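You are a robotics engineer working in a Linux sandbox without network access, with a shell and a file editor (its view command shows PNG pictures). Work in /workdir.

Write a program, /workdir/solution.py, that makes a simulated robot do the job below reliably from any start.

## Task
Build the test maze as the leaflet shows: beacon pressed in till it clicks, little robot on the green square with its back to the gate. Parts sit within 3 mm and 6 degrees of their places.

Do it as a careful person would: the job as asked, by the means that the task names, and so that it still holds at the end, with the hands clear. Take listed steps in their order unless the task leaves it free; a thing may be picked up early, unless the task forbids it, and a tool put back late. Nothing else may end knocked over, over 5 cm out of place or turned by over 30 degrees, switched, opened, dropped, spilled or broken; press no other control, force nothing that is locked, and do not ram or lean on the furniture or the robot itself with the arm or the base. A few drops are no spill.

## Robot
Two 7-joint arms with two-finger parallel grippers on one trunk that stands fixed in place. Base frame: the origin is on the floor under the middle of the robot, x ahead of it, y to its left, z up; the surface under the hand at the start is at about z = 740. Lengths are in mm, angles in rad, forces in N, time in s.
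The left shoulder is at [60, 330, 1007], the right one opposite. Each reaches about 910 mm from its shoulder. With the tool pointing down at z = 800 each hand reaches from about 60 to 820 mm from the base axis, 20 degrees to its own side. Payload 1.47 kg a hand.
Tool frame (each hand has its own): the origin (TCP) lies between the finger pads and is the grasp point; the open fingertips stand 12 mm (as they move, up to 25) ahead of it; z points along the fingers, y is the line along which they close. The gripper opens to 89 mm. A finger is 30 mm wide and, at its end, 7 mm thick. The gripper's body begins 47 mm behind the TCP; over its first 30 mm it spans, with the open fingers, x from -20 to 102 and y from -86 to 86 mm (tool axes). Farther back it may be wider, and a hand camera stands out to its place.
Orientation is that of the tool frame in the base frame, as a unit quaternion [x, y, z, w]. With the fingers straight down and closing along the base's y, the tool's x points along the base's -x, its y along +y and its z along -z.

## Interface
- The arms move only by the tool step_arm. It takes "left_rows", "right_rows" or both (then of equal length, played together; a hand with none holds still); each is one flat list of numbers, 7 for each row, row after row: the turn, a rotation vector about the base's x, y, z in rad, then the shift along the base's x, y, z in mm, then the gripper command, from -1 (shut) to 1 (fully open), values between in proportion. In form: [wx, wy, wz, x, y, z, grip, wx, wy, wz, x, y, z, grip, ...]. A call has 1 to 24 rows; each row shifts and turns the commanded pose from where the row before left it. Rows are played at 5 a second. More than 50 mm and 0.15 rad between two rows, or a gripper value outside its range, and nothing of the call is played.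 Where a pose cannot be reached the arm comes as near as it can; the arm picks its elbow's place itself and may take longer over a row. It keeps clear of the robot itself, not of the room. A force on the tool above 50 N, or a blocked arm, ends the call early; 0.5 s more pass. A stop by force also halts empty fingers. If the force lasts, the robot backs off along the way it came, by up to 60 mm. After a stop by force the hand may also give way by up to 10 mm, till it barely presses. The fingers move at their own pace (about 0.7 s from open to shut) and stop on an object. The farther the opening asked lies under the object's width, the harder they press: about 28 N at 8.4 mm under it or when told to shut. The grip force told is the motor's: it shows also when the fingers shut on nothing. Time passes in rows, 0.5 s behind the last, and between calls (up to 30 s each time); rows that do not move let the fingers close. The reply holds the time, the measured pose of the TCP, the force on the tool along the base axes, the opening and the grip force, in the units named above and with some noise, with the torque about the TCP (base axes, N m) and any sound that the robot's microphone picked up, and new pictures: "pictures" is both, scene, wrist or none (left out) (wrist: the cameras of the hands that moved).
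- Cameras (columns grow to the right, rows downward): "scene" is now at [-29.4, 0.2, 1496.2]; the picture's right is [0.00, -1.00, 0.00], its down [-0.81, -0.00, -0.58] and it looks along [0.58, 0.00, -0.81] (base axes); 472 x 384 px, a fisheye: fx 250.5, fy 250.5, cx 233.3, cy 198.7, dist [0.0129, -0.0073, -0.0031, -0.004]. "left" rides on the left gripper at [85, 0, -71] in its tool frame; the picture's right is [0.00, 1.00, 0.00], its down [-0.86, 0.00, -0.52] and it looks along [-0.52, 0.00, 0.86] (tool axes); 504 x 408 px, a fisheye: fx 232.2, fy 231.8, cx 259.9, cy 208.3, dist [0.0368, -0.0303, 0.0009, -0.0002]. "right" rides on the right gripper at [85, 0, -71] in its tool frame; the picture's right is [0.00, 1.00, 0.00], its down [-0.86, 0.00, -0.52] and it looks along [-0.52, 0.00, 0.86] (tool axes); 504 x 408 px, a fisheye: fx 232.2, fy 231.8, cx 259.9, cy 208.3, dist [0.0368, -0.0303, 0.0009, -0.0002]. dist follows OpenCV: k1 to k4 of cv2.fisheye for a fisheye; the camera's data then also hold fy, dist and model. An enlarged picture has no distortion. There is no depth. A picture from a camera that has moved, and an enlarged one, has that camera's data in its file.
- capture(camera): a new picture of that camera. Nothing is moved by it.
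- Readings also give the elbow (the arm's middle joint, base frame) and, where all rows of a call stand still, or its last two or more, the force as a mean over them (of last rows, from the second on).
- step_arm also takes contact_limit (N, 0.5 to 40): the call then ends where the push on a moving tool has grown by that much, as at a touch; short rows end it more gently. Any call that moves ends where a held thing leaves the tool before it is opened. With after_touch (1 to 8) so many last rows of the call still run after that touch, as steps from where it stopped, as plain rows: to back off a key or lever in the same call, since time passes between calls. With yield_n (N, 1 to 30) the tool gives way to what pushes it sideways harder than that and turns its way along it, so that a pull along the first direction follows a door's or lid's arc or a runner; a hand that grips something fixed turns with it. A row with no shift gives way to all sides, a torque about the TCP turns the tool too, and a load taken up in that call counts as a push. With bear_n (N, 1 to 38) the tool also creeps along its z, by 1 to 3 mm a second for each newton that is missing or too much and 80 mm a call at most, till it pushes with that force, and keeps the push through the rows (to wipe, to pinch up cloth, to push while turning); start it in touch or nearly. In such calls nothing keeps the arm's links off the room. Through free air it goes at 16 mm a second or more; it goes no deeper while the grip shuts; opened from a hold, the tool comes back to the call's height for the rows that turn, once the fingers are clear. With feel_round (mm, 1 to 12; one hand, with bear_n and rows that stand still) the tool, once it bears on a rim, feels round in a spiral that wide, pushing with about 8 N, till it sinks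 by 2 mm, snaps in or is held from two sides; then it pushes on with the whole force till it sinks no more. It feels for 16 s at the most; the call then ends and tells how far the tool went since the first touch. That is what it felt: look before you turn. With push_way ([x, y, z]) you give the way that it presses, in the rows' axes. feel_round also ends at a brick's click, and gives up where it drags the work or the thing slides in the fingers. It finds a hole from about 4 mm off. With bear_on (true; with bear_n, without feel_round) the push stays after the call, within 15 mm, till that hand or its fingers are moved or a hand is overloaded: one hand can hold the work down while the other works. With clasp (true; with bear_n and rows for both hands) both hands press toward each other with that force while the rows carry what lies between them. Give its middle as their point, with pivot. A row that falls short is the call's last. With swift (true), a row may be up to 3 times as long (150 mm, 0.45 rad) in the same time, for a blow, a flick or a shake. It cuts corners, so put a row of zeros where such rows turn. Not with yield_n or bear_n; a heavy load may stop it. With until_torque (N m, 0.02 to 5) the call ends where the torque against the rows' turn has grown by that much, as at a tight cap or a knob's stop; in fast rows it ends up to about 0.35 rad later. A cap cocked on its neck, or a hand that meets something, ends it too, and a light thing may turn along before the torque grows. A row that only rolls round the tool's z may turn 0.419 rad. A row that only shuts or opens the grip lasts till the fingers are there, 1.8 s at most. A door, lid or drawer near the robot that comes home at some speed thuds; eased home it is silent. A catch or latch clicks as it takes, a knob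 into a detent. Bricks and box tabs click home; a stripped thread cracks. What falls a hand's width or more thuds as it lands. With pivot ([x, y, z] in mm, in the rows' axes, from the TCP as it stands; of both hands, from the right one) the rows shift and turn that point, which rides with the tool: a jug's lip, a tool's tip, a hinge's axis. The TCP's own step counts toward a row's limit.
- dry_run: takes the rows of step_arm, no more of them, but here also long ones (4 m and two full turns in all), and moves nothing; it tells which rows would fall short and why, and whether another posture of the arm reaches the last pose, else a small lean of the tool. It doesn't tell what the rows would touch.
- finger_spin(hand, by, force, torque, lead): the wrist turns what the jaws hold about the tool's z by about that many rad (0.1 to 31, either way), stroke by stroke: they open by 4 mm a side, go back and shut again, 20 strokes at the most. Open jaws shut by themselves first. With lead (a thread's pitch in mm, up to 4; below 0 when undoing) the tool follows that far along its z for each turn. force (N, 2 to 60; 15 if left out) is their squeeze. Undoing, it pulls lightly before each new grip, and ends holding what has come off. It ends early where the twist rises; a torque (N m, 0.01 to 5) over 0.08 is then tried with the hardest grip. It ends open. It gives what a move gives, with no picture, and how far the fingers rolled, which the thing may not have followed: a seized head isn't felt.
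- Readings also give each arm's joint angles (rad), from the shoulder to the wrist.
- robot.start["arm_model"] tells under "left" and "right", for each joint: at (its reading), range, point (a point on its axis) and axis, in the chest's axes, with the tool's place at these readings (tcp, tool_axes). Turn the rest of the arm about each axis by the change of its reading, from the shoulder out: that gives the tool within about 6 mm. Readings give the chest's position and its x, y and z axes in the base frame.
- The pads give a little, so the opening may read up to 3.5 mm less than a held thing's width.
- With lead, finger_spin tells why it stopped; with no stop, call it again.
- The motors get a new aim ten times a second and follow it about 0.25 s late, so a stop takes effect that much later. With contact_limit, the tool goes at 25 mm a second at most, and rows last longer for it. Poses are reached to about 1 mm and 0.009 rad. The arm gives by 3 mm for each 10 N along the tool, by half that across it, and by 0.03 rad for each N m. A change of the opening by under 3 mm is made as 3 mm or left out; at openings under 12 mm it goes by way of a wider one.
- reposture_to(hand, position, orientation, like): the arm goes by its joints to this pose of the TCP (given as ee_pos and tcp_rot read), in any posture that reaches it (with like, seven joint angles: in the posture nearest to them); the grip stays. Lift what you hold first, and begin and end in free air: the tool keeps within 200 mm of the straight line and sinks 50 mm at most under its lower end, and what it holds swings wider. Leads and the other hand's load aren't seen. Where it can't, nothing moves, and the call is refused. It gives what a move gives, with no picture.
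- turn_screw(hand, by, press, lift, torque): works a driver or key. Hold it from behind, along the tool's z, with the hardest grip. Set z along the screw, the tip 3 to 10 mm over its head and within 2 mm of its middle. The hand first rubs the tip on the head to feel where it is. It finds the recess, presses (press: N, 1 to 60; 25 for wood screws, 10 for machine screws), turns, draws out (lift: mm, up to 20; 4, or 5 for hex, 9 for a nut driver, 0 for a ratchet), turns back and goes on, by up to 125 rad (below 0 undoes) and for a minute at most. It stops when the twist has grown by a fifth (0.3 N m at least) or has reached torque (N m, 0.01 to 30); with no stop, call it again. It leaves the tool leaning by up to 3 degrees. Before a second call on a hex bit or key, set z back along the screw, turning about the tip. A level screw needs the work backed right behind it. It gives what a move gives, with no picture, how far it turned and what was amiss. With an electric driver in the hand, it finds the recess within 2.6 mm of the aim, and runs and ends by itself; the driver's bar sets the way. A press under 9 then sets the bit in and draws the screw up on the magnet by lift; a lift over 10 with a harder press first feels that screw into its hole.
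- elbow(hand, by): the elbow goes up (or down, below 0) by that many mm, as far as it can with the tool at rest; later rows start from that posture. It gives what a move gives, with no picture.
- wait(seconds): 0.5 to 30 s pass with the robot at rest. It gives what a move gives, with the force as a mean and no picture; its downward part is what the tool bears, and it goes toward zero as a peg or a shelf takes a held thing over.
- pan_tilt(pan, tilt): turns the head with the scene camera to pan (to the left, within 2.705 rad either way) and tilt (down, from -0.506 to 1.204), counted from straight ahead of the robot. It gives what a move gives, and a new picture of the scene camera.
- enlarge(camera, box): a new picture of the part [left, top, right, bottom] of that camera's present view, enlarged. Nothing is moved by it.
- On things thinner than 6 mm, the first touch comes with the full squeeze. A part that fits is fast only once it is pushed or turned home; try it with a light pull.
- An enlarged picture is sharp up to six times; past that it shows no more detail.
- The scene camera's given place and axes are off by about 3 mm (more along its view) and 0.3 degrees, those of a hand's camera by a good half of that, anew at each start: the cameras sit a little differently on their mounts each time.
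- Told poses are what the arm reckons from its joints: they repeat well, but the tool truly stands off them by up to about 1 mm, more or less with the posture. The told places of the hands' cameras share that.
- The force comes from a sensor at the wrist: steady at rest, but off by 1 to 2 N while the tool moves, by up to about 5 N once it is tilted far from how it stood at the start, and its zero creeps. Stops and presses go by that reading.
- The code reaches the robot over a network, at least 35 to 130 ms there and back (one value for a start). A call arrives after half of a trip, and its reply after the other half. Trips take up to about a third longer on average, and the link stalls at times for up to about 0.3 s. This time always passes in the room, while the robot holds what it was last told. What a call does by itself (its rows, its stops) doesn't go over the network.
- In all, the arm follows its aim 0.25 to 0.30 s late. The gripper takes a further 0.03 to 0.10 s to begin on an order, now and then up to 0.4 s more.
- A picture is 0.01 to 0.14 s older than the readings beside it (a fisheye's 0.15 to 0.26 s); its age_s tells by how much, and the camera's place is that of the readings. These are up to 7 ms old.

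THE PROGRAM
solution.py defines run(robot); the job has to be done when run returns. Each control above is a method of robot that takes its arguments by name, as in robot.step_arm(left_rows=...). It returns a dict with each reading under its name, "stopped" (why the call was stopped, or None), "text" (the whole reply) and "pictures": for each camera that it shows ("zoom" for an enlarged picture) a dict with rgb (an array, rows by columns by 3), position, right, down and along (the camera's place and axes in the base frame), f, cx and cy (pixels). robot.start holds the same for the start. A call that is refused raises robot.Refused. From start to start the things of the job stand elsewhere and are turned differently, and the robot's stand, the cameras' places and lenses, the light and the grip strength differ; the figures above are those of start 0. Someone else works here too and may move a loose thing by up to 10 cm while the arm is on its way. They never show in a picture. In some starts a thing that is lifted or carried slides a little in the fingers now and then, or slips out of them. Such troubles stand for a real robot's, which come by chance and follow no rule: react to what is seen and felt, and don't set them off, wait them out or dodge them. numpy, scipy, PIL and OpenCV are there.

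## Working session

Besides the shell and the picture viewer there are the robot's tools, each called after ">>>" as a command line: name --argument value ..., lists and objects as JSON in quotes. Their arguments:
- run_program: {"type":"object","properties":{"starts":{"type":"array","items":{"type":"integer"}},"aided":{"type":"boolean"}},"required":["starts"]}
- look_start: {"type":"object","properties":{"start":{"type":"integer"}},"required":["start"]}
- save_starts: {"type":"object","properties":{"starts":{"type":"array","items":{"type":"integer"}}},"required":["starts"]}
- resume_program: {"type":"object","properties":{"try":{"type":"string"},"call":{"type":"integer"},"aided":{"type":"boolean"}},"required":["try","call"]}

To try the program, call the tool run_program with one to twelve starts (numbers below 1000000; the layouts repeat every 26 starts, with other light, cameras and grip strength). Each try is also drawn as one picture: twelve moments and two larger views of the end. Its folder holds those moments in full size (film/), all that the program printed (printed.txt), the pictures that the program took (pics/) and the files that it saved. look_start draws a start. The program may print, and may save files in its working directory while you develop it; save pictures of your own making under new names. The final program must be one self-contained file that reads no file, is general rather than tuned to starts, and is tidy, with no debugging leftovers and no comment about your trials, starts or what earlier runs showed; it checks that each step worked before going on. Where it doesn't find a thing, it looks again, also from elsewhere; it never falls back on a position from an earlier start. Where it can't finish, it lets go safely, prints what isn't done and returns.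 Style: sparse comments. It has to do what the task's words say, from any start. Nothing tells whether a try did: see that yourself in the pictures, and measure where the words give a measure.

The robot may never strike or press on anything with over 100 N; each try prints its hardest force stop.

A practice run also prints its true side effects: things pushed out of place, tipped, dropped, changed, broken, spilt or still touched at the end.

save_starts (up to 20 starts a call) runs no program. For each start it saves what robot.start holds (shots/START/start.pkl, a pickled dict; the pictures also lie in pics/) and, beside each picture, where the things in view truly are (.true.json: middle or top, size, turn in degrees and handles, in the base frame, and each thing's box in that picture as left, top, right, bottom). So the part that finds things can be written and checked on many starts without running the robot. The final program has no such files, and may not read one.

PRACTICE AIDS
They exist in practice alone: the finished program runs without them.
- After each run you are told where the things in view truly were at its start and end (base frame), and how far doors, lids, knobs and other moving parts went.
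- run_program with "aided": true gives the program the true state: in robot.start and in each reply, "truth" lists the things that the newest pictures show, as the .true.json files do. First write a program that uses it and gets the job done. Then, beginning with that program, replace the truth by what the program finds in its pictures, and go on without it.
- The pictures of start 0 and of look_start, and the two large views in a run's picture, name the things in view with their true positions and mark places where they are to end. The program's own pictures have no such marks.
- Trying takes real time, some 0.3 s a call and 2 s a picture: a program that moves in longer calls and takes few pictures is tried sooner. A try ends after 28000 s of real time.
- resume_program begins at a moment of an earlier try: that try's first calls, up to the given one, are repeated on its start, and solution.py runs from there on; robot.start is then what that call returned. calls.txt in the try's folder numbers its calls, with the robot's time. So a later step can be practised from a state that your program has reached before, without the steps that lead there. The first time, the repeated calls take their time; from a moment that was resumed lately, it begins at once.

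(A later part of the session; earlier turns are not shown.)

```bash
cd /workdir && sed -n 275,300p src/20_shapes.py; sed -n 1,90p src/30_vision.py; cat src/40_arm.py
```

```text
    reach = (abs(axes @ boxes[:, :3, :3]) @ halves[..., None])[..., 0] + abs(axes) @ size
    apart, way = (axes @ boxes[:, :3, 3:])[..., 0], (axes @ sweep[..., None])[..., 0]
    return np.where(usable, np.maximum(apart + np.minimum(way, 0), -apart - np.maximum(way, 0)) - reach, -1e9).max(1)


def part_clearance(kind, poses, others, **options):
    return clearance(poses[:, None] @ SHAPES[kind].boxes, SHAPES[kind].halves, others, **options)


def distance(points, things):
    """How far each point is from the nearest of some things."""
    least = np.full(points.shape[:-1], 1e4)
    for box, half in zip(*boxes_in(things)):
        least = np.minimum(least, norm(np.maximum(abs((points - box[:3, 3]) @ box[:3, :3]) - half, 0)))
    return least


def bottoms(boxes, halves):
    return boxes[..., 2, 3] - (abs(boxes[..., 2, :3]) * halves).sum(-1)


# ---------------------------------------------------------------- pictures

def blur(image, sigma):
    return cv2.GaussianBlur(image, (0, 0), sigma)


def grown(mask, pixels):
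    return cv2.dilate(mask, cv2.getStructuringElement(cv2.MORPH_ELLIPSE, (2 * pixels + 1,) * 2))


def sample(image, uv):
    uv = uv.astype(np.float32)
    return cv2.remap(image, uv[..., 0], uv[..., 1], cv2.INTER_LINEAR, borderMode=cv2.BORDER_REPLICATE)


def colour_maps(image):
    """How well each pixel fits each colour, in a picture balanced so that the table is neutral."""
    hue, saturation, value = cv2.split(cv2.cvtColor(image + np.float32(0.01), cv2.COLOR_RGB2HSV))
    hue = np.where(hue > 300, hue - 360, hue)

    def band(a, b, c, d):
        return np.minimum(ramp(hue, a, b), ramp(hue, d, c))

    lit = ramp(value, 0.05, 0.09)
    maps = [band(-20, 5, 70, 95) * ramp(saturation, 0.05, 0.14) * ramp(saturation, 0.52, 0.42),
            band(-30, -18, 13, 19) * ramp(saturation, 0.33, 0.48),
            band(72, 88, 150, 175) * ramp(saturation, 0.22, 0.35),
            band(36, 41, 58, 68) * ramp(saturation, 0.5, 0.7),
            band(11, 16, 28, 34) * ramp(saturation, 0.72, 0.84),
            band(185, 200, 240, 260) * ramp(saturation, 0.2, 0.38),
            band(18, 24, 40, 46) * ramp(saturation, 0.38, 0.48) * ramp(saturation, 0.92, 0.8)]
    return np.dstack([m * lit for m in maps] + [ramp(value, 0.3, 0.2)]).astype(np.float32)


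class View:
    """A pinhole picture. `known` marks, colour by colour, what things already found account for."""

    def __init__(self, image, pose, focal, centre, valid=None, known=None):
        self.image, self.pose, self.focal, self.centre = image, pose, focal, np.array(centre, float)
        self.size = np.array(image.shape[1::-1])
        self.valid = np.ones(image.shape[:2], np.float32) if valid is None else valid
        self.known = np.zeros(image.shape[:2] + (PLAIN + 1,), np.uint8) if known is None else known
        self.hand, self.floor = [], None

    @property
    def eye(self):
        return self.pose[:3, 3]

    @property
    def matrix(self):
        K = np.array([[self.focal, 0, self.centre[0]], [0, self.focal, self.centre[1]], [0, 0, 1]])
        return K @ inverse(self.pose)[:3]

    def project(self, points):
        p = points @ self.matrix[:, :3].T + self.matrix[:, 3]
        return p[..., :2] / np.maximum(p[..., 2:], 1)

    def rays(self, uv):
        xy = (np.asarray(uv, float) - self.centre) / self.focal
        return np.concatenate([xy, np.ones_like(xy[..., :1])], -1) @ self.pose[:3, :3].T

    def on_level(self, uv, z):
        rays = self.rays(uv)
        return self.eye + rays * (z - self.eye[2]) / np.minimum(rays[..., 2:], -0.05)

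    def grain(self, point):
        """Millimetres to the pixel at a point."""
        return max((point - self.eye) @ self.pose[:3, 2], 1) / self.focal

    def shows(self, points, margin=0):
        uv = self.project(points)
        inside = ((uv >= margin) & (uv <= self.size - 1 - margin)).all(-1)
        u, v = np.moveaxis(np.clip(uv, 0, self.size - 1).astype(int), -1, 0)
        return inside & (self.valid[v, u] > 0.5)

    def patch(self, point, radius, grain):
        """The surroundings of a point at about that many millimetres to the pixel."""
        own = self.grain(point)
        stretch = norm(point - self.eye) / (own * self.focal)
        middle, reach = self.project(point), 1.15 * radius * stretch / own + 3
        low = np.clip(middle - reach, 0, self.size).astype(int)
        high = np.clip(middle + reach, 0, self.size).astype(int)
        scale = min(1.0, own / grain)
        if ((high - low) * scale).min() < 6:
            return None

        def cut(image):
            image = np.ascontiguousarray(image[low[1]:high[1], low[0]:high[0]])
            layers = [cv2.resize(c, None, fx=scale, fy=scale, interpolation=cv2.INTER_AREA) for c in cv2.split(image)]
            return cv2.merge(layers)
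# ---------------------------------------------------------------- the arm and the hand

UPPER, FORE, WRIST = np.array([52.5, 0, 293]), np.array([-77.5, 0, 342.5]), np.array([-76, 0, 246.8])
FULL_OPEN = 89.0


def spin(axis, angles):
    c, s = np.cos(angles), np.sin(angles)
    R = np.zeros(np.shape(angles) + (3, 3))
    i, j = (axis + 1) % 3, (axis + 2) % 3
    R[..., axis, axis], R[..., i, i], R[..., j, j], R[..., j, i], R[..., i, j] = 1, c, c, s, -s
    return R


def wrapped(angles):
    return (angles + np.pi) % (2 * np.pi) - np.pi


class Arm:
    """Kinematics of one arm. The left arm's roll joints count the other way round."""

    def __init__(self, hand, start):
        model = start['arm_model'][hand]
        self.side = 1 if hand == 'left' else -1
        self.signs = np.array([-self.side, 1] * 3 + [-self.side])
        self.shoulder = np.array(model['point'][0]) + start['chest position']
        self.low, self.high = np.array(model['range']).T

    def chain(self, joints):
        """The tool's pose, and each joint's axis and a point on it."""
        q = joints * self.signs
        R, p = np.eye(3), np.broadcast_to(self.shoulder, q.shape[:-1] + (3,))
        axes, points = [], []
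        for i, link in enumerate((None, None, UPPER, FORE, None, WRIST, None)):
            axis = 1 if i % 2 else 2
            R = R @ spin(axis, q[..., i])
            axes.append(R[..., axis] * self.signs[i])
            points.append(p)
            if link is not None:
                p = p + R @ link
        return frame(p, R @ spin(2, np.pi)), np.stack(axes, -2), np.stack(points, -2)

    def tool(self, joints):
        return self.chain(joints)[0]

    def margin(self, joints):
        """How far a posture is from the joints' limits, from stretched and from folded."""
        limits = np.minimum(joints - self.low, self.high - joints).min(-1)
        return np.minimum(limits, np.minimum(joints[..., 3] - 0.42, 2.95 - joints[..., 3]))

    def postures(self, tools):
        """The best posture for each tool pose and its cost, which is infinite out of reach."""
        q7 = np.linspace(-2.85, 2.85, 77)
        R6 = tools[:, None, :3, :3] @ spin(2, -np.pi - q7)
        reach = tools[:, None, :3, 3] - R6 @ WRIST - self.shoulder
        length, pivot = norm(reach), R6[..., 1]
        cosine = (length ** 2 - UPPER @ UPPER - FORE @ FORE) / (2 * norm(UPPER) * norm(FORE))
        q4 = np.arccos(np.clip(cosine, -1, 1)) + np.arctan2(UPPER[0], UPPER[2]) - np.arctan2(FORE[0], FORE[2])
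        local = spin(1, -q4) @ UPPER + FORE
        flat = reach - (reach * pivot).sum(-1, keepdims=True) * pivot
        share = local[..., 2] / norm(flat)
        possible = (abs(cosine) < 1) & (abs(share) < 1)
        rest = np.sqrt(np.maximum(1 - share ** 2, 0))
        options, costs = [], []
        for swing in (-1, 1):
            forearm = unit(flat) * share[..., None] + swing * rest[..., None] * np.cross(pivot, unit(flat))
            across = unit((reach - local[..., 2:] * forearm) * np.sign(local[..., :1]))
            R4 = np.stack([across, np.cross(forearm, across), forearm], -1)
            R3, wrist = R4 @ spin(1, -q4), np.swapaxes(R4, -1, -2) @ R6
            q5 = np.arctan2(-wrist[..., 0, 1], wrist[..., 1, 1])
            q6 = np.arctan2(-wrist[..., 2, 0], wrist[..., 2, 2])
            elbow = R3 @ UPPER
            for flip in (-1, 1):
                q = np.stack([np.arctan2(flip * R3[..., 1, 2], flip * R3[..., 0, 2]),
                              flip * np.arccos(np.clip(R3[..., 2, 2], -1, 1)),
                              np.arctan2(flip * R3[..., 2, 1], -flip * R3[..., 2, 0]),
                              q4, q5, q6, np.broadcast_to(q7, q4.shape)], -1) * self.signs
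                margin = self.margin(q)
                cost = (0.12 * q[..., 0] ** 2 + 0.25 * q[..., 2] ** 2 + 0.12 * q[..., 4] ** 2 + 0.03 * q[..., 6] ** 2
                        + 3 * ramp(margin, 0.55, 0.15) ** 2 + 0.8 * ramp(q6, 0.35, -0.3)
                        + 2 * ramp(elbow[..., 2], 150, -100))
                options.append(q)
                costs.append(np.where(possible & (margin > 0.15) & (elbow[..., 2] > -50), cost, np.inf))
        options, costs = np.concatenate(options, 1), np.concatenate(costs, 1)
        best, rows = costs.argmin(1), np.arange(len(tools))
        return options[rows, best], costs[rows, best]

    def follow(self, joints, tools, steps=8):
        """Where the joints go when the tool moves straight to other poses; and whether it gets there."""
        start = self.tool(joints)
        shift, spin_by = difference(tools, start)
        fine = np.ones(len(joints), bool)
        for share in np.r_[np.arange(1, steps + 1) / steps, 1, 1]:
            aim = frame(start[:, :3, 3] + share * shift, rotation(share * spin_by) @ start[:, :3, :3])
            tool, axes, points = self.chain(joints)
            J = np.concatenate([np.cross(axes, tool[:, None, :3, 3] - points) / 300, axes], -1)
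            offset, twist = difference(aim, tool)
            error = np.concatenate([offset / 300, twist], -1)[..., None]
            change = (J @ np.linalg.solve(np.swapaxes(J, 1, 2) @ J + 1e-4 * np.eye(6), error))[..., 0]
            joints = joints + np.clip(change, -0.3, 0.3)
            fine &= self.margin(joints) > 0.1
        return joints, fine & (norm(difference(tools, self.tool(joints))[0]) < 0.5)

    def spheres(self, joints):
        """Centres and radii of spheres that cover the arm from the elbow to the flange."""
        tool, _, points = self.chain(joints)
        elbow, wrist = points[..., 3, :], points[..., 4, :]
        flange = [tool[..., :3, 3] - back * tool[..., :3, 2] for back in (185, 225, 260)]
        centres = [elbow + share * (wrist - elbow) for share in (0, 0.25, 0.5, 0.75, 1)] + flange
        centres.append((wrist + flange[-1]) / 2)
        return np.stack(centres, -2), np.array([75, 90, 80, 75, 70, 48, 50, 52, 60])


def fingertip(width):
    """How far the fingertips stand ahead of the grasp point."""
    return np.sqrt(55 ** 2 - (width / 2 - 9) ** 2) - 30.04


PAD_LENGTH, PAD_HALF = 38.0, 15.5
HAND_BODY = [(span(23), span(52), (-85, -46)), (span(32), span(52), (-125, -85)), (span(38), span(48), (-170, -125)),
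             ((-58, -33), span(18), (-126, -84)), ((72, 103), span(23), (-102, -60)), ((30, 80), span(16), (-130, -84))]


def hand_boxes(width, gap=0.0):
    """Boxes that cover the hand while each finger goes from a width out by a gap; the first two are the pads."""
    near, far = width / 2, min(width / 2 + gap, FULL_OPEN / 2)
    front, back = fingertip(2 * near), fingertip(2 * far)
    finger = [(span(PAD_HALF), (near, far + 7), (back - PAD_LENGTH, front)),
              (span(9), (near + 7, far + 13.5), (back - 42, front - 7.5)),
              (span(15.5), (near + 2, far + 20), (back - 58, front - 38)),
              (span(7.5), (near + 12, far + 33), (back - 75, front - 50)),
              (span(7.5), (near + 25, max(far + 42, 62)), (back - 100, front - 64))]
    return boxes_of(*[(x, np.multiply(ys, s), z) for x, ys, z in finger for s in (-1, 1)], *HAND_BODY)


class Hand:
    """The parts of the hand that hide things from its camera."""
    kind = 'hand'

    def __init__(self, pose, width):
        self.pose, self.shape = pose, self
        self.boxes, self.halves = (part[:11] for part in hand_boxes(width))
        self.middle = pose[:3, 3]

    @property
    def solids(self):
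        extents = self.boxes[:, :3, 3, None] + self.halves[..., None] * (-1, 1)
        return [block(*extent, PLAIN) for extent in extents]
```

```bash
cd /workdir && cat src/45_scene.py src/50_rig.py
```

```text
# ---------------------------------------------------------------- what stands on the table

WALL_RESTS = [np.eye(4), turn(X, 90), turn(X, 180), turn(Y, 90)]
RESTS = {'post': [np.eye(4), turn(Y, 90), turn(Y, 180)], 'wall': WALL_RESTS, 'gate': WALL_RESTS[:2] + WALL_RESTS[3:],
         'beacon': [np.eye(4), turn(Y, 90)],
         'robot': [np.eye(4), turn(X, 107), turn(X, -107), turn(Y, -90), turn(Y, 113)]}
SHOWN_BY = {GREY: ('post', 'wall'), RED: ('post', 'wall'), GREEN: ('gate',), YELLOW: ('beacon',), BLUE: ('robot',)}


def balance(view):
    """Gains that make the table neutral; they are applied to the view."""
    pixels = np.log(view.image[(view.valid > 0.5) & (view.known.max(2) == 0)][::20] + 0.01)
    tints = pixels - pixels[:, 1:2]
    tint = np.median(tints, 0)
    for spread in (0.1, 0.06, 0.04):
        tint = np.median(tints[norm(tints - tint) <= max(spread, norm(tints - tint).min())], 0)
    gains = np.exp(-tint).astype(np.float32)
    view.image *= gains
    return gains


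def locate(kind, views, poses, spread, others=()):
    """The best of these poses of a large thing, refined; None if it doesn't fit."""
    shape, places = SHAPES[kind], apply(poses, SHAPES[kind].middle[None])[:, 0]
    matcher = Matcher(views, places.mean(0), shape.radius + norm(np.ptp(places, axis=0)) / 2, 3.5)
    pose = matcher.choose(shape, 150, poses[len(poses) // 2]).best(poses)[0]
    matcher = Matcher(views, apply(pose, shape.middle[None])[0], shape.radius + 20, 1.5).choose(shape, 400, pose, others)
    pose = matcher.climb(shape, pose, (4, 4, 0, 0, 0, 2))
    pose, _ = refine(shape, pose, views, others, pose, spread, reach=2.5)
    score, most = matcher.rate(pose[None])
    return Thing(kind, pose) if score[0] > 0.35 * most[0] else None


def lowest(kind, pose):
    return apply(pose, SHAPES[kind].corners)[..., 2].min(-1)


class Scene:
    """The fixtures and the parts, as last seen."""

    def __init__(self, board):
        self.board, self.fixtures, self.parts = board, [board], []
        self.table = board.pose[2, 3] - SLAB
        self.limits = np.array([(250, 1000), (-650, 650)])

    def loose(self, kind=None):
        return [part for part in self.parts if part.goal is None and kind in (None, part.kind)]

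    def lacking(self):
        return [kind for kind, count in PARTS.items() if sum(part.kind == kind for part in self.parts) < count]

    def on_board(self, part):
        return (abs(apply(inverse(self.board.pose), part.middle[None])[0, :2]) < (1.5 * PITCH + 8, 2 * PITCH + 8)).all()

    def move_board(self, pose):
        self.board.pose = pose
        for part in self.parts:
            if part.goal is not None:
                part.pose = pose @ part.goal

    def things(self, *but):
        return [thing for thing in self.fixtures + self.parts if thing not in but]

    def fixture(self, kind):
        return next((thing for thing in self.fixtures if thing.kind == kind), None)

    def find_fixtures(self, views):
        x, y, _ = self.board.pose[:3, 3]
        for view in views:
            view.mark([self.board] + view.hand)
        grid = combinations(np.arange(160, 300, 5) + x, np.arange(-252, 253, 7) + y, [self.table + 5], range(-8, 9, 2))
        poses = frame(grid[:, :3]) @ turn(Z, grid[:, 3]) @ turn(Y, 30)
        found = [locate('leaflet', views, poses, (3, 3, 0.3, 0.05, 0.3, 2), self.fixtures)]
        for kind in ('wall holder', 'post holder'):
            grid = combinations(np.arange(-80, 81, 10) + x, np.arange(-420, 421, 7) + y, [self.table], range(-20, 21, 5))
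            found.append(locate(kind, views, frame(grid[:, :3]) @ turn(Z, grid[:, 3]), (3, 3, 0.1, 0.03, 0.03, 2)))
            for view in views:
                view.mark(filter(None, found), 3)
        self.fixtures = [self.board] + [thing for thing in found if thing]

    def find_edges(self, view):
        """Notes how far the table reaches to either side."""
        colours = colour_maps(blur(view.image, 2))
        plain = (colours.max(2) < 0.3) & (view.valid > 0.5)
        columns = np.flatnonzero(plain.sum(0) > 0.15 * len(plain))
        ends = view.on_level([(columns[-1], 0), (columns[0], 0)], self.table)[:, 1]
        self.limits[1] = ends + (10, -10)

    def support(self, points):
        """The height of what lies under each point."""
        heights = np.full(len(points), self.table)
        for thing in self.fixtures:
            if thing.kind != 'leaflet':
                box, half = thing.pose @ thing.shape.boxes[0], thing.shape.halves[0]
                over = (abs(apply(inverse(box), points)[:, :2]) < half[:2]).all(1)
                heights[over] = box[2, 3] + half[2]
        return heights

    def gap_under(self, kind, poses):
        """How far each pose is above the table, the board or a holder."""
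        corners = apply(poses, SHAPES[kind].corners)
        return (corners[..., 2] - self.support(corners.reshape(-1, 3)).reshape(corners.shape[:-1])).min(-1)

    def guesses(self, kind, colour, view, uv, count, tumbled):
        """Poses of a part that put a spot of this colour on a pixel: at rest, or lying anyhow."""
        shape, rests = SHAPES[kind], np.array(RESTS[kind])
        odds = np.r_[4, 4, np.ones(len(rests) - 2)] if kind != 'robot' else np.r_[6, np.ones(len(rests) - 1)]
        poses = turn(Z, RNG.uniform(0, 360, count)) @ rests[RNG.choice(len(rests), count, p=odds / odds.sum())]
        raised = RNG.choice([0, 6, SLAB], count, p=[0.4, 0.2, 0.4]).astype(float)
        if tumbled:
            poses = frame(R=Rotation.from_quat(RNG.standard_normal((count, 4))).as_matrix())
            raised += RNG.uniform(-HEIGHT, HEIGHT, count).clip(0) * (raised == SLAB)
        spots = shape.spots[shape.spots[:, 7] == colour]
        spots = spots[RNG.choice(len(spots), count, p=spots[:, 6] / spots[:, 6].sum())]
        offsets, normals = ((poses[:, :3, :3] @ spots[:, k:k + 3, None])[..., 0] for k in (0, 3))
        ray, heights = view.rays(uv), offsets[:, 2] - lowest(kind, poses)
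        poses[:, :3, 3] = view.eye + ray * ((self.table + raised + heights - view.eye[2]) / ray[2])[:, None] - offsets
        under = self.support(apply(poses, shape.middle[None])[:, 0]) - self.table
        return poses[(normals @ ray < 0.2) & np.where(under > 0, raised >= under - 2, raised <= 6 * tumbled)]

    def fit(self, kind, pose, views, spread, others):
        """A part fitted from a rough pose, with its score and the share of the most that it could score."""
        shape, part = SHAPES[kind], Thing(kind, pose)
        radius = shape.radius + 3 * spread[0]
        matcher = Matcher(views, part.middle, radius, 0.9)
        patches = [patch for patch in (view.patch(part.middle, radius, 0.2) for view in views) if patch]
        if not matcher.layers:
            return part
        eye = min(patches, key=lambda patch: patch.grain(part.middle)).eye

        def rated(start, play):
            pose, share = refine(shape, start, patches, others, start, play)
            score, most = matcher.choose(shape, 250, pose, others).rate(pose[None])
            return (score[0] / most[0] + share) / 2, score[0], pose

        climbed = matcher.choose(shape, 120, pose, others).climb(shape, pose, spread, 6, 200)
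        best = max((rated(start, (2, 2, 2, 3, 3, 5)) for start in (pose, climbed)), key=lambda fit: fit[0])
        level = self.grounded(kind, self.upright(kind, best[2]), eye)
        if level is not None:
            climbed = matcher.choose(shape, 120, level, others).climb(shape, level, (1.5, 1.5, 0, 0, 0, 3), 4, 120)
            resting = max((rated(start, (2, 2, 0.4, 0.1, 0.1, 5)) for start in (level, climbed)), key=lambda fit: fit[0])
            propped = part_clearance(kind, shifted(resting[2], 5 * Z)[None], others)[0] < 1.5
            if resting[0] > best[0] - (0.04 if propped else 0.2):
                best = resting
        part.quality, part.score, pose = best
        grounded = self.grounded(kind, pose, eye)
        part.pose = pose if grounded is None or abs(grounded - pose)[2, 3] < 1 else grounded
        if kind == 'beacon':
            part.pose = min(twins(kind, part.pose), key=lambda twin: twin[2, 0])
        return part

    @staticmethod
    def upright(kind, pose):
        """The pose turned level, if that changes it little."""
        ups = [Z, unit(pose[2, :3] * (1, 1, 0))] if kind == 'beacon' else [Z, -Z, X, -X, Y, -Y]
        up = pose[:3, :3] @ max(ups, key=lambda u: pose[2, :3] @ u)
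        if up[2] < np.cos(np.radians(25)):
            return None
        return nudged(pose, np.r_[0, 0, 0, unit(np.cross(up, Z)) * np.arccos(min(up[2], 1))],
                      apply(pose, SHAPES[kind].middle[None])[0])

    def grounded(self, kind, pose, eye):
        """The pose moved along the line of sight until it touches the ground, if the eye could mistake the two."""
        if pose is None:
            return None
        sight = eye - apply(pose, SHAPES[kind].middle[None])[0]
        shift = -self.gap_under(kind, pose) * sight / max(sight[2], 1)
        return shifted(pose, shift) if norm(shift) < 1.5 + 0.035 * norm(sight) else None

    def explain(self, colour, view, uv, views):
        """The part that best accounts for a colour at a pixel, if any does."""
        point = view.on_level(uv, self.table + 25)
        matcher, parts = Matcher(views, point, 95, 1.6), []
        for tumbled in (False, True):
            trials = []
            for kind in SHOWN_BY[colour]:
                if tumbled and kind not in self.lacking():
                    continue
                shape, spread = SHAPES[kind], (3, 3, 3, 10, 10, 10) if tumbled else (3, 3, 2, 4, 4, 8)
                guesses = self.guesses(kind, colour, view, uv, 30000 if tumbled else 8000, tumbled)
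                poses = matcher.choose(shape, 110).best(guesses)[:400]
                poses = poses[part_clearance(kind, poses, self.things()) > -7]
                for _ in range(6 if tumbled else 3):
                    if len(poses):
                        pose = matcher.climb(shape, poses[0], spread, 5, 120)
                        trials.append((matcher.rate(pose[None])[0][0], kind, pose))
                        moves = norm(apply(poses, shape.middle[None])[:, 0] - apply(poses[0], shape.middle[None]))
                        poses = poses[(moves > 8) | (poses[:, :3, 2] @ poses[0, :3, 2] < 0.8)]
            trials = sorted(trials, key=lambda trial: -trial[0])
            parts += [self.fit(kind, pose, views, (1.5, 1.5, 2, 4, 4, 4), self.things())
                      for score, kind, pose in trials[:3 + 2 * tumbled] if score > max(50, 0.7 * trials[0][0])]
            parts = [part for part in parts if part.quality > (0.5 if colour == GREY else 0.28)
                     and part.score > 120 and self.plausible(part)]
            best = max(parts, key=lambda part: part.score * part.quality, default=None)
            if (best and best.quality > 0.65) or not trials or trials[0][0] < 120:
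                break
        return best

    def plausible(self, part):
        """Whether a part is over the table and isn't inside something else."""
        place = part.middle[:2]
        body = (part.pose @ part.shape.boxes[:1])[None]
        return (((self.limits[:, 0] < place) & (place < self.limits[:, 1])).all()
                and lowest(part.kind, part.pose) > self.table - 5
                and clearance(body, part.shape.halves[0], self.things(part))[0] > -5)

    def discover(self, views, held=(), within=None):
        """Adds parts for the colours that no known thing accounts for."""
        for view in views:
            view.known[:] = 0
            view.mark(self.things() + view.hand + list(held), 2.5)
        found, tried = [], []
        for colours, least in (((BLUE, YELLOW, GREEN), 0.45), ((RED,), 0.6), ((RED,), 0.22), ((GREY,), 0.6)):
            for view in views:
                for colour, uv in self.peaks(view, colours, least):
                    point = view.on_level(uv, self.table + 25)
                    known = view.known[int(uv[1]), int(uv[0]), colour]
                    if known or (within and not within(point)) or any(norm(point - p) < 14 and c == colour and v is view for c, v, p in tried):
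                        continue
                    tried.append((colour, view, point))
                    part = self.explain(colour, view, uv, views)
                    if part:
                        self.parts.append(part)
                        found.append(part)
                        for other in views:
                            other.mark([part], 2.5)
        return found

    def visible(self, thing, view, others):
        """The share of a thing's near side that a view shows."""
        spots = thing.shape.spots[::max(1, len(thing.shape.spots) // 300)]
        spots = spots[((apply(inverse(thing.pose), view.eye[None]) - spots[:, :3]) * spots[:, 3:6]).sum(1) > 0]
        points = apply(thing.pose, spots[:, :3])
        own = ~blocked(spots[:, :3], apply(inverse(thing.pose), view.eye[None])[0], thing.shape.planes, -0.02)
        return in_sight(thing.shape, thing.pose, spots[own, :3], view, others).mean() if view.shows(points).any() else 0.0

    def follow_fixtures(self, view, held):
        """Puts the fixtures where a close view has them."""
        for thing in self.fixtures:
            others = self.things(thing) + list(held)
            if thing.kind != 'leaflet' and self.visible(thing, view, others) > 0.12:
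                matcher = Matcher([view], thing.middle, thing.shape.radius, 1.0).choose(thing.shape, 300, thing.pose, others)
                pose = matcher.climb(thing.shape, thing.pose, (2, 2, 0, 0, 0, 0), 4, 100)
                pose, share = refine(thing.shape, pose, [view], others, thing.pose, (1, 1, 0.01, 0.01, 0.01, 0.1))
                if share > 0.5:
                    thing.pose = pose
        self.move_board(self.board.pose)

    def update(self, view, point, radius, held=()):
        """Brings the loose parts round a point up to date from a close view: refitted, gone or newly seen."""
        def within(place):
            return norm((place - point)[:2]) < radius + 25 and unit(view.eye - place)[2] > 0.3

        self.follow_fixtures(view, held)
        seen, doubtful = [], []
        for part in self.loose():
            others = self.things(part) + list(held)
            share = self.visible(part, view, others)
            if share > 0.35 and within(part.middle):
                view.known[:] = 0
                view.mark(others + view.hand, 1.0)
                again = self.fit(part.kind, part.pose, [view], (2.5, 2.5, 1, 2, 2, 4), others)
                if again.quality > 0.4:
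                    part.pose, part.quality = again.pose, again.quality
                    seen.append(part)
                if again.quality < 0.65:
                    doubtful.append((part, again.quality > 0.4 or share < 0.6))
        self.parts = [part for part in self.parts if part not in dict(doubtful)]
        found = self.discover([view], held, within)
        for part, credible in doubtful:
            heirs = [new for new in found if norm(new.middle - part.middle) < 20]
            for heir in heirs:
                heir.misses = part.misses
            if credible and not heirs:
                self.parts.append(part)
        self.trim(seen + found)

    def trim(self, seen=()):
        """Forgets parts beyond the number of their kind: first those that a part now seen may have been."""
        for kind, count in PARTS.items():
            while sum(part.kind == kind for part in self.parts) > count and self.loose(kind):
                fresh = [part.middle for part in seen if part.kind == kind]
                self.parts.remove(min(self.loose(kind), key=lambda part: part.quality + (
                    3 if part in seen else min([norm(part.middle - p) / 100 for p in fresh] + [2]))))

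    def peaks(self, view, colours, least):
        """Pixels in the middle of unexplained patches of these colours, the strongest first."""
        centre = view.on_level(view.size / 2, self.table)
        coarse = view.patch(centre, 3000, 1.3)
        evidence, found = np.maximum(coarse.evidence(), 0), []
        grain = coarse.grain(centre)
        for colour in colours:
            strength = blur(evidence[..., colour], 3.2 / grain) * (evidence[..., colour] > 0.5)
            for v, u in np.argwhere((strength > least) & (strength >= grown(strength, int(10 / grain)))):
                uv = (np.array([u, v]) - coarse.centre) * view.focal / coarse.focal + view.centre
                x, y, _ = view.on_level(uv, self.table + 15)
                if self.limits[0, 0] < x < self.limits[0, 1] and self.limits[1, 0] < y < self.limits[1, 1]:
                    found.append((strength[v, u], colour, np.clip(uv, 0, view.size - 1)))
        return [peak[1:] for peak in sorted(found, key=lambda peak: -peak[0])]


# ---------------------------------------------------------------- the robot

def camera_pose(picture):
    axes = np.array([picture['right'], picture['down'], picture['along']], float).T
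    return frame(picture['position'], Rotation.from_matrix(axes).as_matrix())


def finger_outline(width):
    """The edges of the open fingers that the hand's camera sees against the background."""
    tip, half = fingertip(width), width / 2 + 0.45
    extents = [(span(15), (s * half, s * (half + 7.3)), (tip - PAD_LENGTH, tip)) for s in (-1, 1)]
    shape = Shape([block(*extent, DARK) for extent in extents], extents, spacing=1.0)
    x, y, z = shape.edges[:, 0], abs(shape.edges[:, 1]) - half, shape.edges[:, 2] - tip
    inner = (y < 0.1) & (((x < -14.9) & (abs(z + 18) < 15)) | ((z > -0.1) & (abs(x) < 11)))
    shape.edges = shape.edges[inner | ((y > 7.2) & (x > 14.9) & (abs(z + 8) < 5))]
    return shape


class Rig:
    """The robot's latest readings, its cameras and its plain motions."""

    def __init__(self, robot):
        self.robot, self.now = robot, dict(robot.start)
        self.arms = {hand: Arm(hand, robot.start) for hand in HANDS}
        self.lenses = dict(robot.start['pictures'])
        self.mounts = {hand: inverse(self.tool(hand)) @ camera_pose(self.lenses[hand]) for hand in HANDS}
        self.gains = {camera: np.ones(3, np.float32) for camera in self.lenses}
        self.openings = {hand: self.width(hand) for hand in HANDS}
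        self.aims = {hand: self.tool(hand) for hand in HANDS}
        self.heard = ''

    def call(self, control, **arguments):
        reply = getattr(self.robot, control)(**arguments)
        self.now.update(reply)
        self.heard += ' ' + reply['text'].lower()
        return reply

    def tool(self, hand):
        return frame(self.now[hand + '_ee_pos'], Rotation.from_quat(self.now[hand + '_tcp_rot']).as_matrix())

    def joints(self, hand):
        return np.array(self.now[hand + '_joint angles'], float)

    def width(self, hand):
        return float(self.now[hand + '_width'])

    def force(self, hand):
        return np.array(self.now[hand + '_wrist_force'], float)

    def aim_head(self, pan, tilt):
        self.lenses['scene'] = self.call('pan_tilt', pan=pan, tilt=tilt)['pictures']['scene']

    def camera(self, name):
        return self.tool(name) @ self.mounts[name] if name in HANDS else camera_pose(self.lenses[name])

    def look(self, camera, points):
        """An enlarged picture that holds as many of the points as the camera can see."""
        lens = self.lenses[camera]
        rays = unit(apply(inverse(self.camera(camera)), points))
        middle = unit(rays.mean(0))
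        aside = rays - np.outer(rays @ middle, middle)
        rays = middle + unit(aside) * np.tan(np.minimum(np.arccos((rays @ middle).clip(-1, 1)), 0.7))[:, None]
        p = np.clip(rays[:, :2] / np.maximum(rays[:, 2:], 0.01), (-1.8, -1.1), (1.8, 1.1))
        angle = np.arctan(norm(p))
        uv = unit(p) * (angle * np.polyval([*lens['dist'][::-1], 1], angle ** 2) * lens['f'])[:, None]
        uv += (lens['cx'], lens['cy'])
        size = np.array(lens['rgb'].shape[1::-1])
        low = np.clip(uv.min(0) - 3, 0, size - 40)
        high = np.clip(uv.max(0) + 3, low + 40, size)
        picture = self.call('enlarge', camera=camera, box=[int(v) for v in (*low, *high)])['pictures']['zoom']
        view = View(picture['rgb'] * (self.gains[camera] / np.float32(255)),
                    self.camera(camera), picture['f'], (picture['cx'], picture['cy']))
        view.hand = [Hand(self.tool(camera), self.width(camera))] if camera in HANDS else []
        return view

    def calibrate(self, hand):
        """Finds where a hand's camera truly sits, from the open fingers. Says whether they showed well."""
        tool, shape = self.tool(hand), finger_outline(self.width(hand))
        views = [self.look(hand, apply(tool, s.points + 5 * unit(s.points - s.points.mean(0)))) for s in shape.solids]
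        for view in views:
            view.image, view.hand = np.sqrt(view.image), []
        matcher = Matcher(views, tool[:3, 3], 200, 0.5).choose(shape, 200, tool)
        camera = self.camera(hand)
        tries = np.array([matcher.climb(shape, tool, (2, 2, 4, 0, 0, 0), 7, 400, camera[:3, :3]) for _ in range(3)])
        seen, share = refine(shape, tries[matcher.rate(tries)[0].argmax()], views, [], tool,
                             (2, 2, 4, 0.17, 0.17, 0.17), camera[:3, :3], camera[:3, 3], reach=1.0)
        if share > 0.75:
            self.mounts[hand] = inverse(seen) @ camera
        return share > 0.75

    def rows(self, hand, moves):
        grip = np.clip(2 * self.openings[hand] / FULL_OPEN - 1, -1, 1)
        return {hand + '_rows': np.c_[moves, np.full(len(moves), grip)].ravel().tolist()}

    def play(self, hand, moves, rest=0, **options):
        """Plays rows of turn and shift, and keeps track of the commanded pose. Gives why it was stopped, if it was."""
        moves = np.vstack([moves, np.zeros((rest, 6))])
        for some in np.split(moves, range(24, len(moves), 24)):
            stopped = self.call('step_arm', **self.rows(hand, some), **options)['stopped']
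            aim, tool = self.aims[hand], self.tool(hand)
            for move in some:
                aim = nudged(aim, np.roll(move, 3), aim[:3, 3])
            if stopped and 'line' in stopped:
                way = unit(some[0, 3:])
                aim = shifted(aim, way * (way @ (tool - aim)[:3, 3]))
            lost = apart(aim, tool) > (4 if stopped or 'contact_limit' not in options else 15)
            self.aims[hand] = tool if lost or 'measured' in (stopped or '') else aim
            if stopped or lost:
                return stopped
        return None

    def step(self, hand, shift=(0, 0, 0), twist=(0, 0, 0), pace=40.0, **options):
        """Shifts and turns a hand by at most `pace` mm a row."""
        move = np.r_[twist, shift]
        count = int(max(1, np.ceil(norm(move[3:]) / pace), np.ceil(norm(move[:3]) / min(0.12, pace / 150))))
        return self.play(hand, np.tile(move / count, (count, 1)), **options)

    def can_trace(self, hand, poses):
        moves = np.hstack(difference(poses[1:], poses[:-1])[::-1])
        return 'every row is in reach' in self.robot.dry_run(**self.rows(hand, moves))['text']

    def trace(self, hand, poses, pace):
        """Moves a hand through poses, easing in and out."""
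        poses = np.vstack([self.aims[hand][None], poses[1:]])
        shifts, twists = difference(poses[1:], poses[:-1])
        marks = np.r_[0, np.cumsum(np.maximum(norm(shifts) / pace, norm(twists) / 0.11) + 1e-6)]
        paces = np.r_[0.3, 0.7, np.ones(int(marks[-1])), 0.7, 0.3]
        places = np.interp(np.r_[0, np.cumsum(paces)] / paces.sum() * marks[-1], marks, np.arange(len(marks)))
        legs = np.minimum(places.astype(int), len(shifts) - 1)
        shares = (places - legs)[:, None]
        poses = frame(poses[legs, :3, 3] + shares * shifts[legs], rotation(shares * twists[legs]) @ poses[legs, :3, :3])
        return self.play(hand, np.hstack(difference(poses[1:], poses[:-1])[::-1]), rest=1)

    def glide(self, hand, pose, **options):
        return self.step(hand, *difference(pose, self.aims[hand]), **options)

    def grip(self, hand, opening):
        self.openings[hand] = min(opening, FULL_OPEN)
        self.step(hand, rest=2)

    def open(self, hand):
        if self.width(hand) < FULL_OPEN - 1.5:
            self.grip(hand, FULL_OPEN)

    def reposture(self, hand, joints):
        pose = self.arms[hand].tool(joints)
        stopped = self.call('reposture_to', hand=hand, position=pose[:3, 3].tolist(), like=joints.tolist(),
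                            orientation=Rotation.from_matrix(pose[:3, :3]).as_quat().tolist())['stopped']
        self.aims[hand] = self.tool(hand) if stopped else pose
        return stopped
```

```bash
cd /workdir && cat src/60_plan.py
```

```text
# ---------------------------------------------------------------- choosing grasps and places

WALL_FACES = [(frame((0, 0, 18)), 10, (33, 18), 0), (frame((0, 0, 18)) @ turn(X, 90), 36, (33, 5), 0.3),
              (frame((0, 0, 19)) @ turn(Z, 90), 74, (2, 16), 0.8)]
# Where the pads can take each part: a frame whose y is the closing line, the width, the half sizes, a cost.
FACES = {
    'post': [(frame((0, 0, 18)) @ turn(Z, a), 16, (8, 18), 0) for a in (0, 90)]
    + [(frame((0, 0, 13)) @ turn(X, 90), 46, (3.5, 3.5), 1.5)],
    'wall': WALL_FACES,
    'gate': WALL_FACES,
    'beacon': [(frame((0, 0, 23.5)) @ turn(Z, a), 24, (1, 23), 0) for a in range(0, 180, 15)]
    + [(frame((0, 0, 26.2)) @ turn(X, 90), 72, (2, 2), 3)],
    'robot': [(frame((-6.7, 0, 37)), 24, (14, 14), 0), (frame((-6.7, 0, 31)) @ turn(Z, 90), 30, (11, 20), 0.2)],
}
LYING = {'post': [turn(Y, 90)], 'wall': [turn(X, 90), turn(X, -90)], 'gate': [turn(X, 90), turn(X, -90)],
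         'beacon': [turn(Y, 90)], 'robot': []}
STANDING = {kind: [np.eye(4)] * (kind != 'beacon') for kind in PARTS}
TRUNK = Thing('trunk', np.eye(4), plain_shape(((-200, 110), span(200), (0, 1560)), PLAIN, 500))
GOOD_MOVE, EXTRA_MOVE, CLEAR_HEIGHT = 7.0, 3.0, 105.0
# How far each finger may stand off a part, what that costs, and the least room that it must leave.
OPEN_GAPS = ((8, 0, 1), (5, 0.4, 1), (3, 1.5, 1))
RELEASE_GAPS = ((5, 0, 1), (3, 0.3, 1), (1.3, 0.8, 0))


class Batch:
    """Arrays of equal length that are filtered together."""

    def __init__(self, **arrays):
        self.__dict__.update(arrays)

    def __getitem__(self, index):
        return Batch(**{name: array[index] for name, array in vars(self).items()})

    def __len__(self):
        return len(self.cost)

    def feasible(self):
        return self[np.isfinite(self.cost)]

    def thinned(self, count):
        """A sample that favours the cheap ones."""
        return self[np.argsort(self.cost - 3 * np.log(RNG.random(len(self))) * RNG.random(len(self)))[:count]]

    def best_of(self, groups):
        order = np.argsort(self.cost)
        return self[order[np.sort(np.unique(groups[order], return_index=True)[1])]]

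    @staticmethod
    def joined(batches):
        return Batch(**{name: np.concatenate([getattr(b, name) for b in batches]) for name in vars(batches[0])})


def unless(fine, cost):
    return np.where(fine, cost, np.inf)


def way_up(tools):
    """The steepest direction in the plane of the pads."""
    return unit(Z - tools[..., 2:3, 1] * tools[..., :3, 1])


def face_grasps(kind, pose, index):
    """Tool poses that take a part by one pair of faces, with a cost for how weakly they hold it."""
    local, width, halves, penalty = FACES[kind][index]
    face = pose @ local
    grid = combinations(*(np.linspace(-h, h, max(2, round(h / 1.3) + 1)) for h in halves))
    heights = (2, 3.5, 5.5, 8, 11, 14, 18, 22, 26, 30, 35, 40, 46)
    batches = []
    for sign, tilt in itertools.product((1, -1), range(-35, 76, 5)):
        up = way_up(face)
        across = np.cross(up, sign * face[:3, 1])
        R = np.array([across, sign * face[:3, 1], -up]).T @ spin(1, np.radians(tilt))
        points = grid @ face[:3, [0, 2]].T
        low = ((apply(pose, SHAPES[kind].corners) - face[:3, 3]) @ up).min() + 15 * abs(R[:, 0] @ up)
        reach = np.ceil((abs(points @ across).max() + 8) / 4) * 4
        tips = combinations(np.arange(-reach, reach + 1, 4), heights) @ [across, up] + low * up
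        x, z = ((points @ R[:, k]) - (tips @ R[:, k])[:, None] for k in (0, 2))
        depth = np.minimum(15 - abs(x), np.minimum(-z, 34 + z))
        keep = depth.max(1) > 3.5
        tips, depth = tips[keep], depth[keep]
        shares = (depth > 0) / (depth > 0).sum(1, keepdims=True)
        middles = shares @ points
        spread = np.sqrt(np.maximum(shares @ (points ** 2).sum(1) - (middles ** 2).sum(1), 0))
        cost = (penalty + 1.5 * ramp(depth.max(1), 13, 3) ** 2 + 2 * ramp(spread, 9, 2) ** 2 + 0.04 * norm(middles)
                + 0.5 * (tilt / 60) ** 2 + 3 * face[2, 1] ** 2)
        batches.append(Batch(tool=frame(face[:3, 3] + tips - fingertip(width) * R[:, 2], R), cost=cost,
                             width=np.full(len(cost), width), family=np.full(len(cost), 1000 * index + 200 * sign + tilt)))
    return Batch.joined(batches)


class Trouble(Exception):
    """A step didn't work; the job goes on from what can be seen."""


class Move:
    """One hand takes a part with a grasp (the tool's pose in the part's frame) and sets it down at a target."""

    def __init__(self, kind, hand, grasp, width, target, cost):
        self.kind, self.hand, self.grasp, self.width, self.target, self.cost = kind, hand, grasp, width, target, cost
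        self.goal = None


class Planner:
    def __init__(self, arms, scene, parked):
        self.arms, self.scene = arms, scene
        self.idle = {}
        for hand, other in zip(HANDS, HANDS[::-1]):
            centres, radii = arms[other].spheres(parked[other])
            extents = [[span(0.8 * r, c) for c in centre] for centre, r in zip(centres, radii)]
            extents.append([span(h, c) for c, h in zip(arms[other].tool(parked[other])[:3, 3] + 70 * Z, (95, 105, 95))])
            self.idle[hand] = Thing('arm', np.eye(4), Shape([block(*extents[0], PLAIN)], extents, 100))

    def arm_clearance(self, hand, joints, others):
        centres, radii = self.arms[hand].spheres(joints)
        gaps = np.minimum(distance(centres, others + [TRUNK, self.idle[hand]]), centres[..., 2] - self.scene.table)
        return (gaps - radii).min(-1)

    def reach(self, hand, tools, others, lift=CLEAR_HEIGHT):
        """A posture for each tool pose from which the hand can rise, and its cost."""
        if not len(tools):
            return np.zeros((0, 7)), np.zeros(0)
        joints, cost = self.arms[hand].postures(tools)
        gaps = self.arm_clearance(hand, joints, others)
        cost = unless(gaps > 5, 0.6 * cost + 2 * ramp(gaps, 35, 5) ** 2)
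        fine = np.isfinite(cost)
        if lift and fine.any():
            cost[fine] += unless(self.arms[hand].follow(joints[fine], shifted(tools[fine], lift * way_up(tools[fine])), 3)[1], 0)
        return joints, cost

    def table_cost(self, tools, width):
        boxes, halves = hand_boxes(width)
        gaps = bottoms(tools[:, None] @ boxes, halves) - self.scene.table
        pads, body = gaps[:, :4].min(1), gaps[:, 4:].min(1)
        return unless((pads > 1) & (body > 3), 0.3 * ramp(pads, 5, 1) + 2 * ramp(body, 12, 3) ** 2)

    def room(self, tools, width, others, gaps):
        """For each tool pose the best gap to leave beside the part, and the cost of the room there and above."""
        best, cost, todo = np.zeros(len(tools)), np.full(len(tools), np.inf), np.arange(len(tools))
        for gap, penalty, least in gaps:
            todo = todo[cost[todo] > penalty]
            boxes, halves = hand_boxes(width, gap)
            free = clearance(tools[todo, None] @ boxes, halves, others, 8.0, 110 * way_up(tools[todo]))
            trial = unless(free > least, penalty + 5 * ramp(free, 8, 0) ** 2)
            better = trial < cost[todo]
            best[todo[better]], cost[todo[better]] = gap, trial[better]
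            todo = todo[free > gaps[-1][0] - gap - 1]
        return best, cost

    def picks(self, part, others):
        """The grasps that can take a part where it is, each with its cost for either hand."""
        faces, batches = FACES[part.kind], []
        usable = [i for i, face in enumerate(faces) if abs((part.pose @ face[0])[2, 1]) < 0.75]
        for index in usable:
            width, batch = faces[index][1], face_grasps(part.kind, part.pose, index)
            batch.cost += self.table_cost(batch.tool, width)
            batch = batch.feasible().thinned(5000 // len(usable))
            boxes, halves = hand_boxes(width + 3)
            palm = boxes_of((span(16), span(width / 2), (-60, fingertip(width) - 42)))
            fits = clearance(batch.tool[:, None] @ np.vstack([boxes, palm[0]]), np.vstack([halves, palm[1]]), [part], 2.0)
            batch = batch[fits > 1]
            batch.cost += self.room(batch.tool, width, others, OPEN_GAPS)[1]
            batches.append(batch.feasible())
        picks = Batch.joined(batches)
        picks.cost += 2.5 * ramp(-picks.tool[:, 2, 0], 0.2, 0.75)
        for missed in part.misses:
            picks.cost += 3 * (norm(difference(picks.tool, missed)[1]) < 0.4) if len(picks) else 0
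        picks.cost += 4 * (part_clearance(part.kind, shifted(part.pose, 6 * Z)[None], others, sweep=80 * Z) < -2.5)
        picks.grasp = inverse(part.pose) @ picks.tool
        leaders = picks.best_of(picks.family)
        order = np.argsort(leaders.family)
        leader = order[np.searchsorted(leaders.family[order], picks.family)]
        picks.ease = np.stack([self.reach(hand, leaders.tool, others)[1][leader] for hand in HANDS], 1)
        return picks[np.isfinite(picks.ease).any(1)]

    def moves(self, kind, picks, targets, others, final):
        """The best move to each target that has one, cheapest first."""
        i, t = np.nonzero(targets[:, 2, :3] @ picks.grasp[:, :3, 2].T < -0.22)[::-1]
        pairs = Batch(pick=i, target=t, cost=picks.cost[i] + picks.ease[i].min(1)).thinned(60000)
        tools, widths = targets[pairs.target] @ picks.grasp[pairs.pick], picks.width[pairs.pick]
        pairs.cost += 0.5 * (np.arccos(-tools[:, 2, 2].clip(-1, 1)) / 1.05) ** 2 + 3 * tools[:, 2, 1] ** 2
        if final:
            pairs.cost += unless(widths < 31, 2 * ramp(tools[:, 2, 0], 0.3, 0.9))
        for width in np.unique(widths):
            pairs.cost[widths == width] += self.table_cost(tools[widths == width], width)
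        pairs = pairs.feasible().thinned(5000)
        tools, widths = targets[pairs.target] @ picks.grasp[pairs.pick], picks.width[pairs.pick]
        for width in np.unique(widths):
            pairs.cost[widths == width] += self.room(tools[widths == width], width, others, RELEASE_GAPS)[1]
        pairs = pairs.feasible()
        pairs = pairs.best_of(picks.family[pairs.pick] * len(targets) + pairs.target)[:1200]
        options = []
        for k in range(len(HANDS)):
            option = pairs[np.isfinite(picks.ease[pairs.pick, k])]
            ease = picks.ease[option.pick]
            option.cost += ease[:, k] - ease.min(1)
            option.cost += self.reach(HANDS[k], targets[option.target] @ picks.grasp[option.pick], others)[1]
            option.hand = np.full(len(option), k)
            options.append(option.feasible())
        best = Batch.joined(options)
        best = best.best_of(best.target)
        return [Move(kind, HANDS[k], picks.grasp[i], picks.width[i], targets[t], cost)
                for k, i, t, cost in zip(best.hand, best.pick, best.target, best.cost)]

    def spots(self, kind, rests, others):
        """Resting poses in open places on the table."""
        grid = combinations(np.arange(350, 720, 25), np.arange(-450, 451, 25), [self.scene.table + 8])
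        free = distance(grid, others)
        cost = unless(free > 48, 3 * ramp(free, 120, 48) ** 2 + norm((grid[:, :2] - (420, 0)) * (1, 0.6)) / 200)
        chosen = []
        while np.isfinite(cost).any() and len(chosen) < 6:
            chosen.append(grid[cost.argmin()])
            cost[norm(grid - chosen[-1]) < 130] = np.inf
        poses = [frame(spot) @ turn(Z, yaw) @ rest @ frame(-SHAPES[kind].middle)
                 for spot in chosen for rest in rests for yaw in np.arange(0, 360, 30) + RNG.uniform(0, 30)]
        return np.array([shifted(pose, (self.scene.table - lowest(kind, pose)) * Z) for pose in poses]).reshape(-1, 4, 4)

    def set_asides(self, kind, picks, others, rests):
        return self.moves(kind, picks, self.spots(kind, rests, others), others, False)

    def unloading(self, load, pose, others):
        """A move that sets a held part down in the open: at rest if it can, else as it hangs."""
        picks = Batch(grasp=load.grasp[None], width=np.array([load.width]), family=np.zeros(1, int), cost=np.zeros(1),
                      ease=unless(np.array([HANDS]) == load.hand, 0))
        for rests in (STANDING[load.kind] + LYING[load.kind], [frame(R=pose[:3, :3])]):
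            for move in self.set_asides(load.kind, picks, others, rests):
                return move
        raise Trouble(f'there is no place for the {load.kind}')

    def route(self, part, place, others, stops=2):
        """The cheapest series of moves found that brings a part to its place, and its cost."""
        kind, picks = part.kind, self.picks(part, others)
        targets = twins(kind, place)[::15 if kind == 'beacon' else 1]
        best = self.moves(kind, picks, targets, others, True)[:1]
        cost = best[0].cost if best else np.inf
        for rests, further in ((STANDING, 0), (LYING, 0), (LYING, 1))[:3 if stops > 1 else stops]:
            if cost < GOOD_MOVE or (further and cost < 3 * GOOD_MOVE):
                break
            found = 0
            for move in self.set_asides(kind, picks, others, rests[kind])[:12]:
                if move.cost + EXTRA_MOVE + 1 > cost or found > 1:
                    break
                rest, rest_cost = self.route(Thing(kind, move.target), place, others, further)
                found += bool(rest)
                if move.cost + EXTRA_MOVE + rest_cost < cost:
                    best, cost = [move] + rest, move.cost + EXTRA_MOVE + rest_cost
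        return best, cost

    def clear_level(self, loaded):
        """The height to keep above: a load goes just over the tallest part, an empty hand where it sees well."""
        tops = [apply(thing.pose, thing.shape.corners)[:, 2].max() for thing in self.scene.parts + [self.scene.board]]
        return max(max(tops) + 20, self.scene.table + CLEAR_HEIGHT * (not loaded))

    def hover(self, hand, tool, width, load=None):
        """The posture above a tool pose, with the hand and its load clear of all that is low."""
        boxes, halves = hand_boxes(width)
        low = bottoms(tool @ boxes, halves).min()
        if load:
            low = min(low, lowest(load.kind, tool @ inverse(load.grasp)))
        up, arm = way_up(tool), self.arms[hand]
        above = shifted(tool, up * max(20, self.clear_level(load) - low) / up[2])
        joints, cost = arm.postures(np.array([tool, above]))
        followed, fine = arm.follow(joints[:1], above[None])
        if not np.isfinite(cost[0]) or not (fine[0] or np.isfinite(cost[1])):
            raise Trouble('a pose is out of reach')
        return followed[0] if fine[0] else joints[1]

    def tracks(self, hand, start, end, final, body, others):
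        """Low, short series of tool poses from one posture toward another, after which the hand can go on to `final`."""
        arm, shares = self.arms[hand], np.linspace(0, 1, 24)[:, None]
        curved = arm.tool(start + shares * (end - start))
        shift, twist = difference(curved[-1], curved[0])
        line = curved[0, :3, 3] + shares * shift
        for tools in (frame(line, rotation(shares * twist) @ curved[0, :3, :3]), frame(line, curved[:, :3, :3]), curved):
            low = bottoms(tools[:, None] @ body[0], body[1]).min(1)
            tools[:, 2, 3] += np.linspace(low[0], low[-1], len(low)) - low
            joints, fine = [start], clearance(tools[:, None] @ body[0], body[1], others + [TRUNK, self.idle[hand]]).min() > 6
            for tool in [*tools[1:], final] if fine else []:
                (posture,), (reached,) = arm.follow(joints[-1][None], tool[None], 3)
                joints.append(posture)
                fine &= reached
            if fine and self.arm_clearance(hand, np.array(joints), others).min() > 3:
                yield tools

    def passable(self, hand, starts, ends, body, others):
        """The room round the arm and a body in the tool's frame along straight joint motions; the tool's track."""
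        shares = np.linspace(0, 1, 25)[:, None]
        joints = starts[:, None] * (1 - shares) + ends[:, None] * shares
        tools = self.arms[hand].tool(joints)
        boxes = tools.reshape(-1, 1, 4, 4) @ body[0]
        gaps = np.minimum(clearance(boxes, body[1], others + [TRUNK, self.idle[hand]], 20.0),
                          bottoms(boxes, body[1]).min(1) - self.scene.table - 60).reshape(len(starts), -1)
        gaps = np.minimum(gaps, self.arm_clearance(hand, joints, others))
        return gaps, tools[..., :3, 3]

    def path(self, hand, start, end, body, others, direct=True):
        """Postures to pass through on the way from one to another."""
        arm = self.arms[hand]
        vias = (start + end) / 2 + RNG.standard_normal((400, 7)) * RNG.uniform(0.05, 0.7, (400, 1))
        vias = vias[np.argsort(norm(vias - start) + norm(vias - end))]
        vias = np.vstack([(start + end) / 2, vias[arm.margin(vias) > 0.2]])[0 if direct else 1:]
        for some in np.split(vias, [1, 20, 80, 200]):
            legs = [self.passable(hand, np.tile(q, (len(some), 1)), some, body, others) for q in (start, end)]
            fine = np.ones(len(some), bool)
            for gaps, points in legs:
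                fine &= (gaps >= np.minimum(18, gaps[:, :1] - 1 + 0.1 * norm(points - points[:, :1]))).all(1)
            if fine.any():
                via = some[fine.argmax()]
                stops = [start, end] if np.allclose(via, (start + end) / 2) else [start, via, end]
                return [q for a, b in zip(stops, stops[1:]) for q in self.pieces(arm, a, b)]
        raise Trouble('the arm has no free way')

    def pieces(self, arm, start, end):
        """A joint motion cut up so that the tool keeps near a straight line in each piece."""
        shares = np.linspace(0, 1, 13)[:, None]
        points = arm.tool(start + shares * (end - start))[:, :3, 3]
        off = points - (points[0] + shares * (points[-1] - points[0]))
        if norm(off).max() < 130 and points[:, 2].min() > points[[0, -1], 2].min() - 30:
            return [end]
        return self.pieces(arm, start, (start + end) / 2) + self.pieces(arm, (start + end) / 2, end)
```

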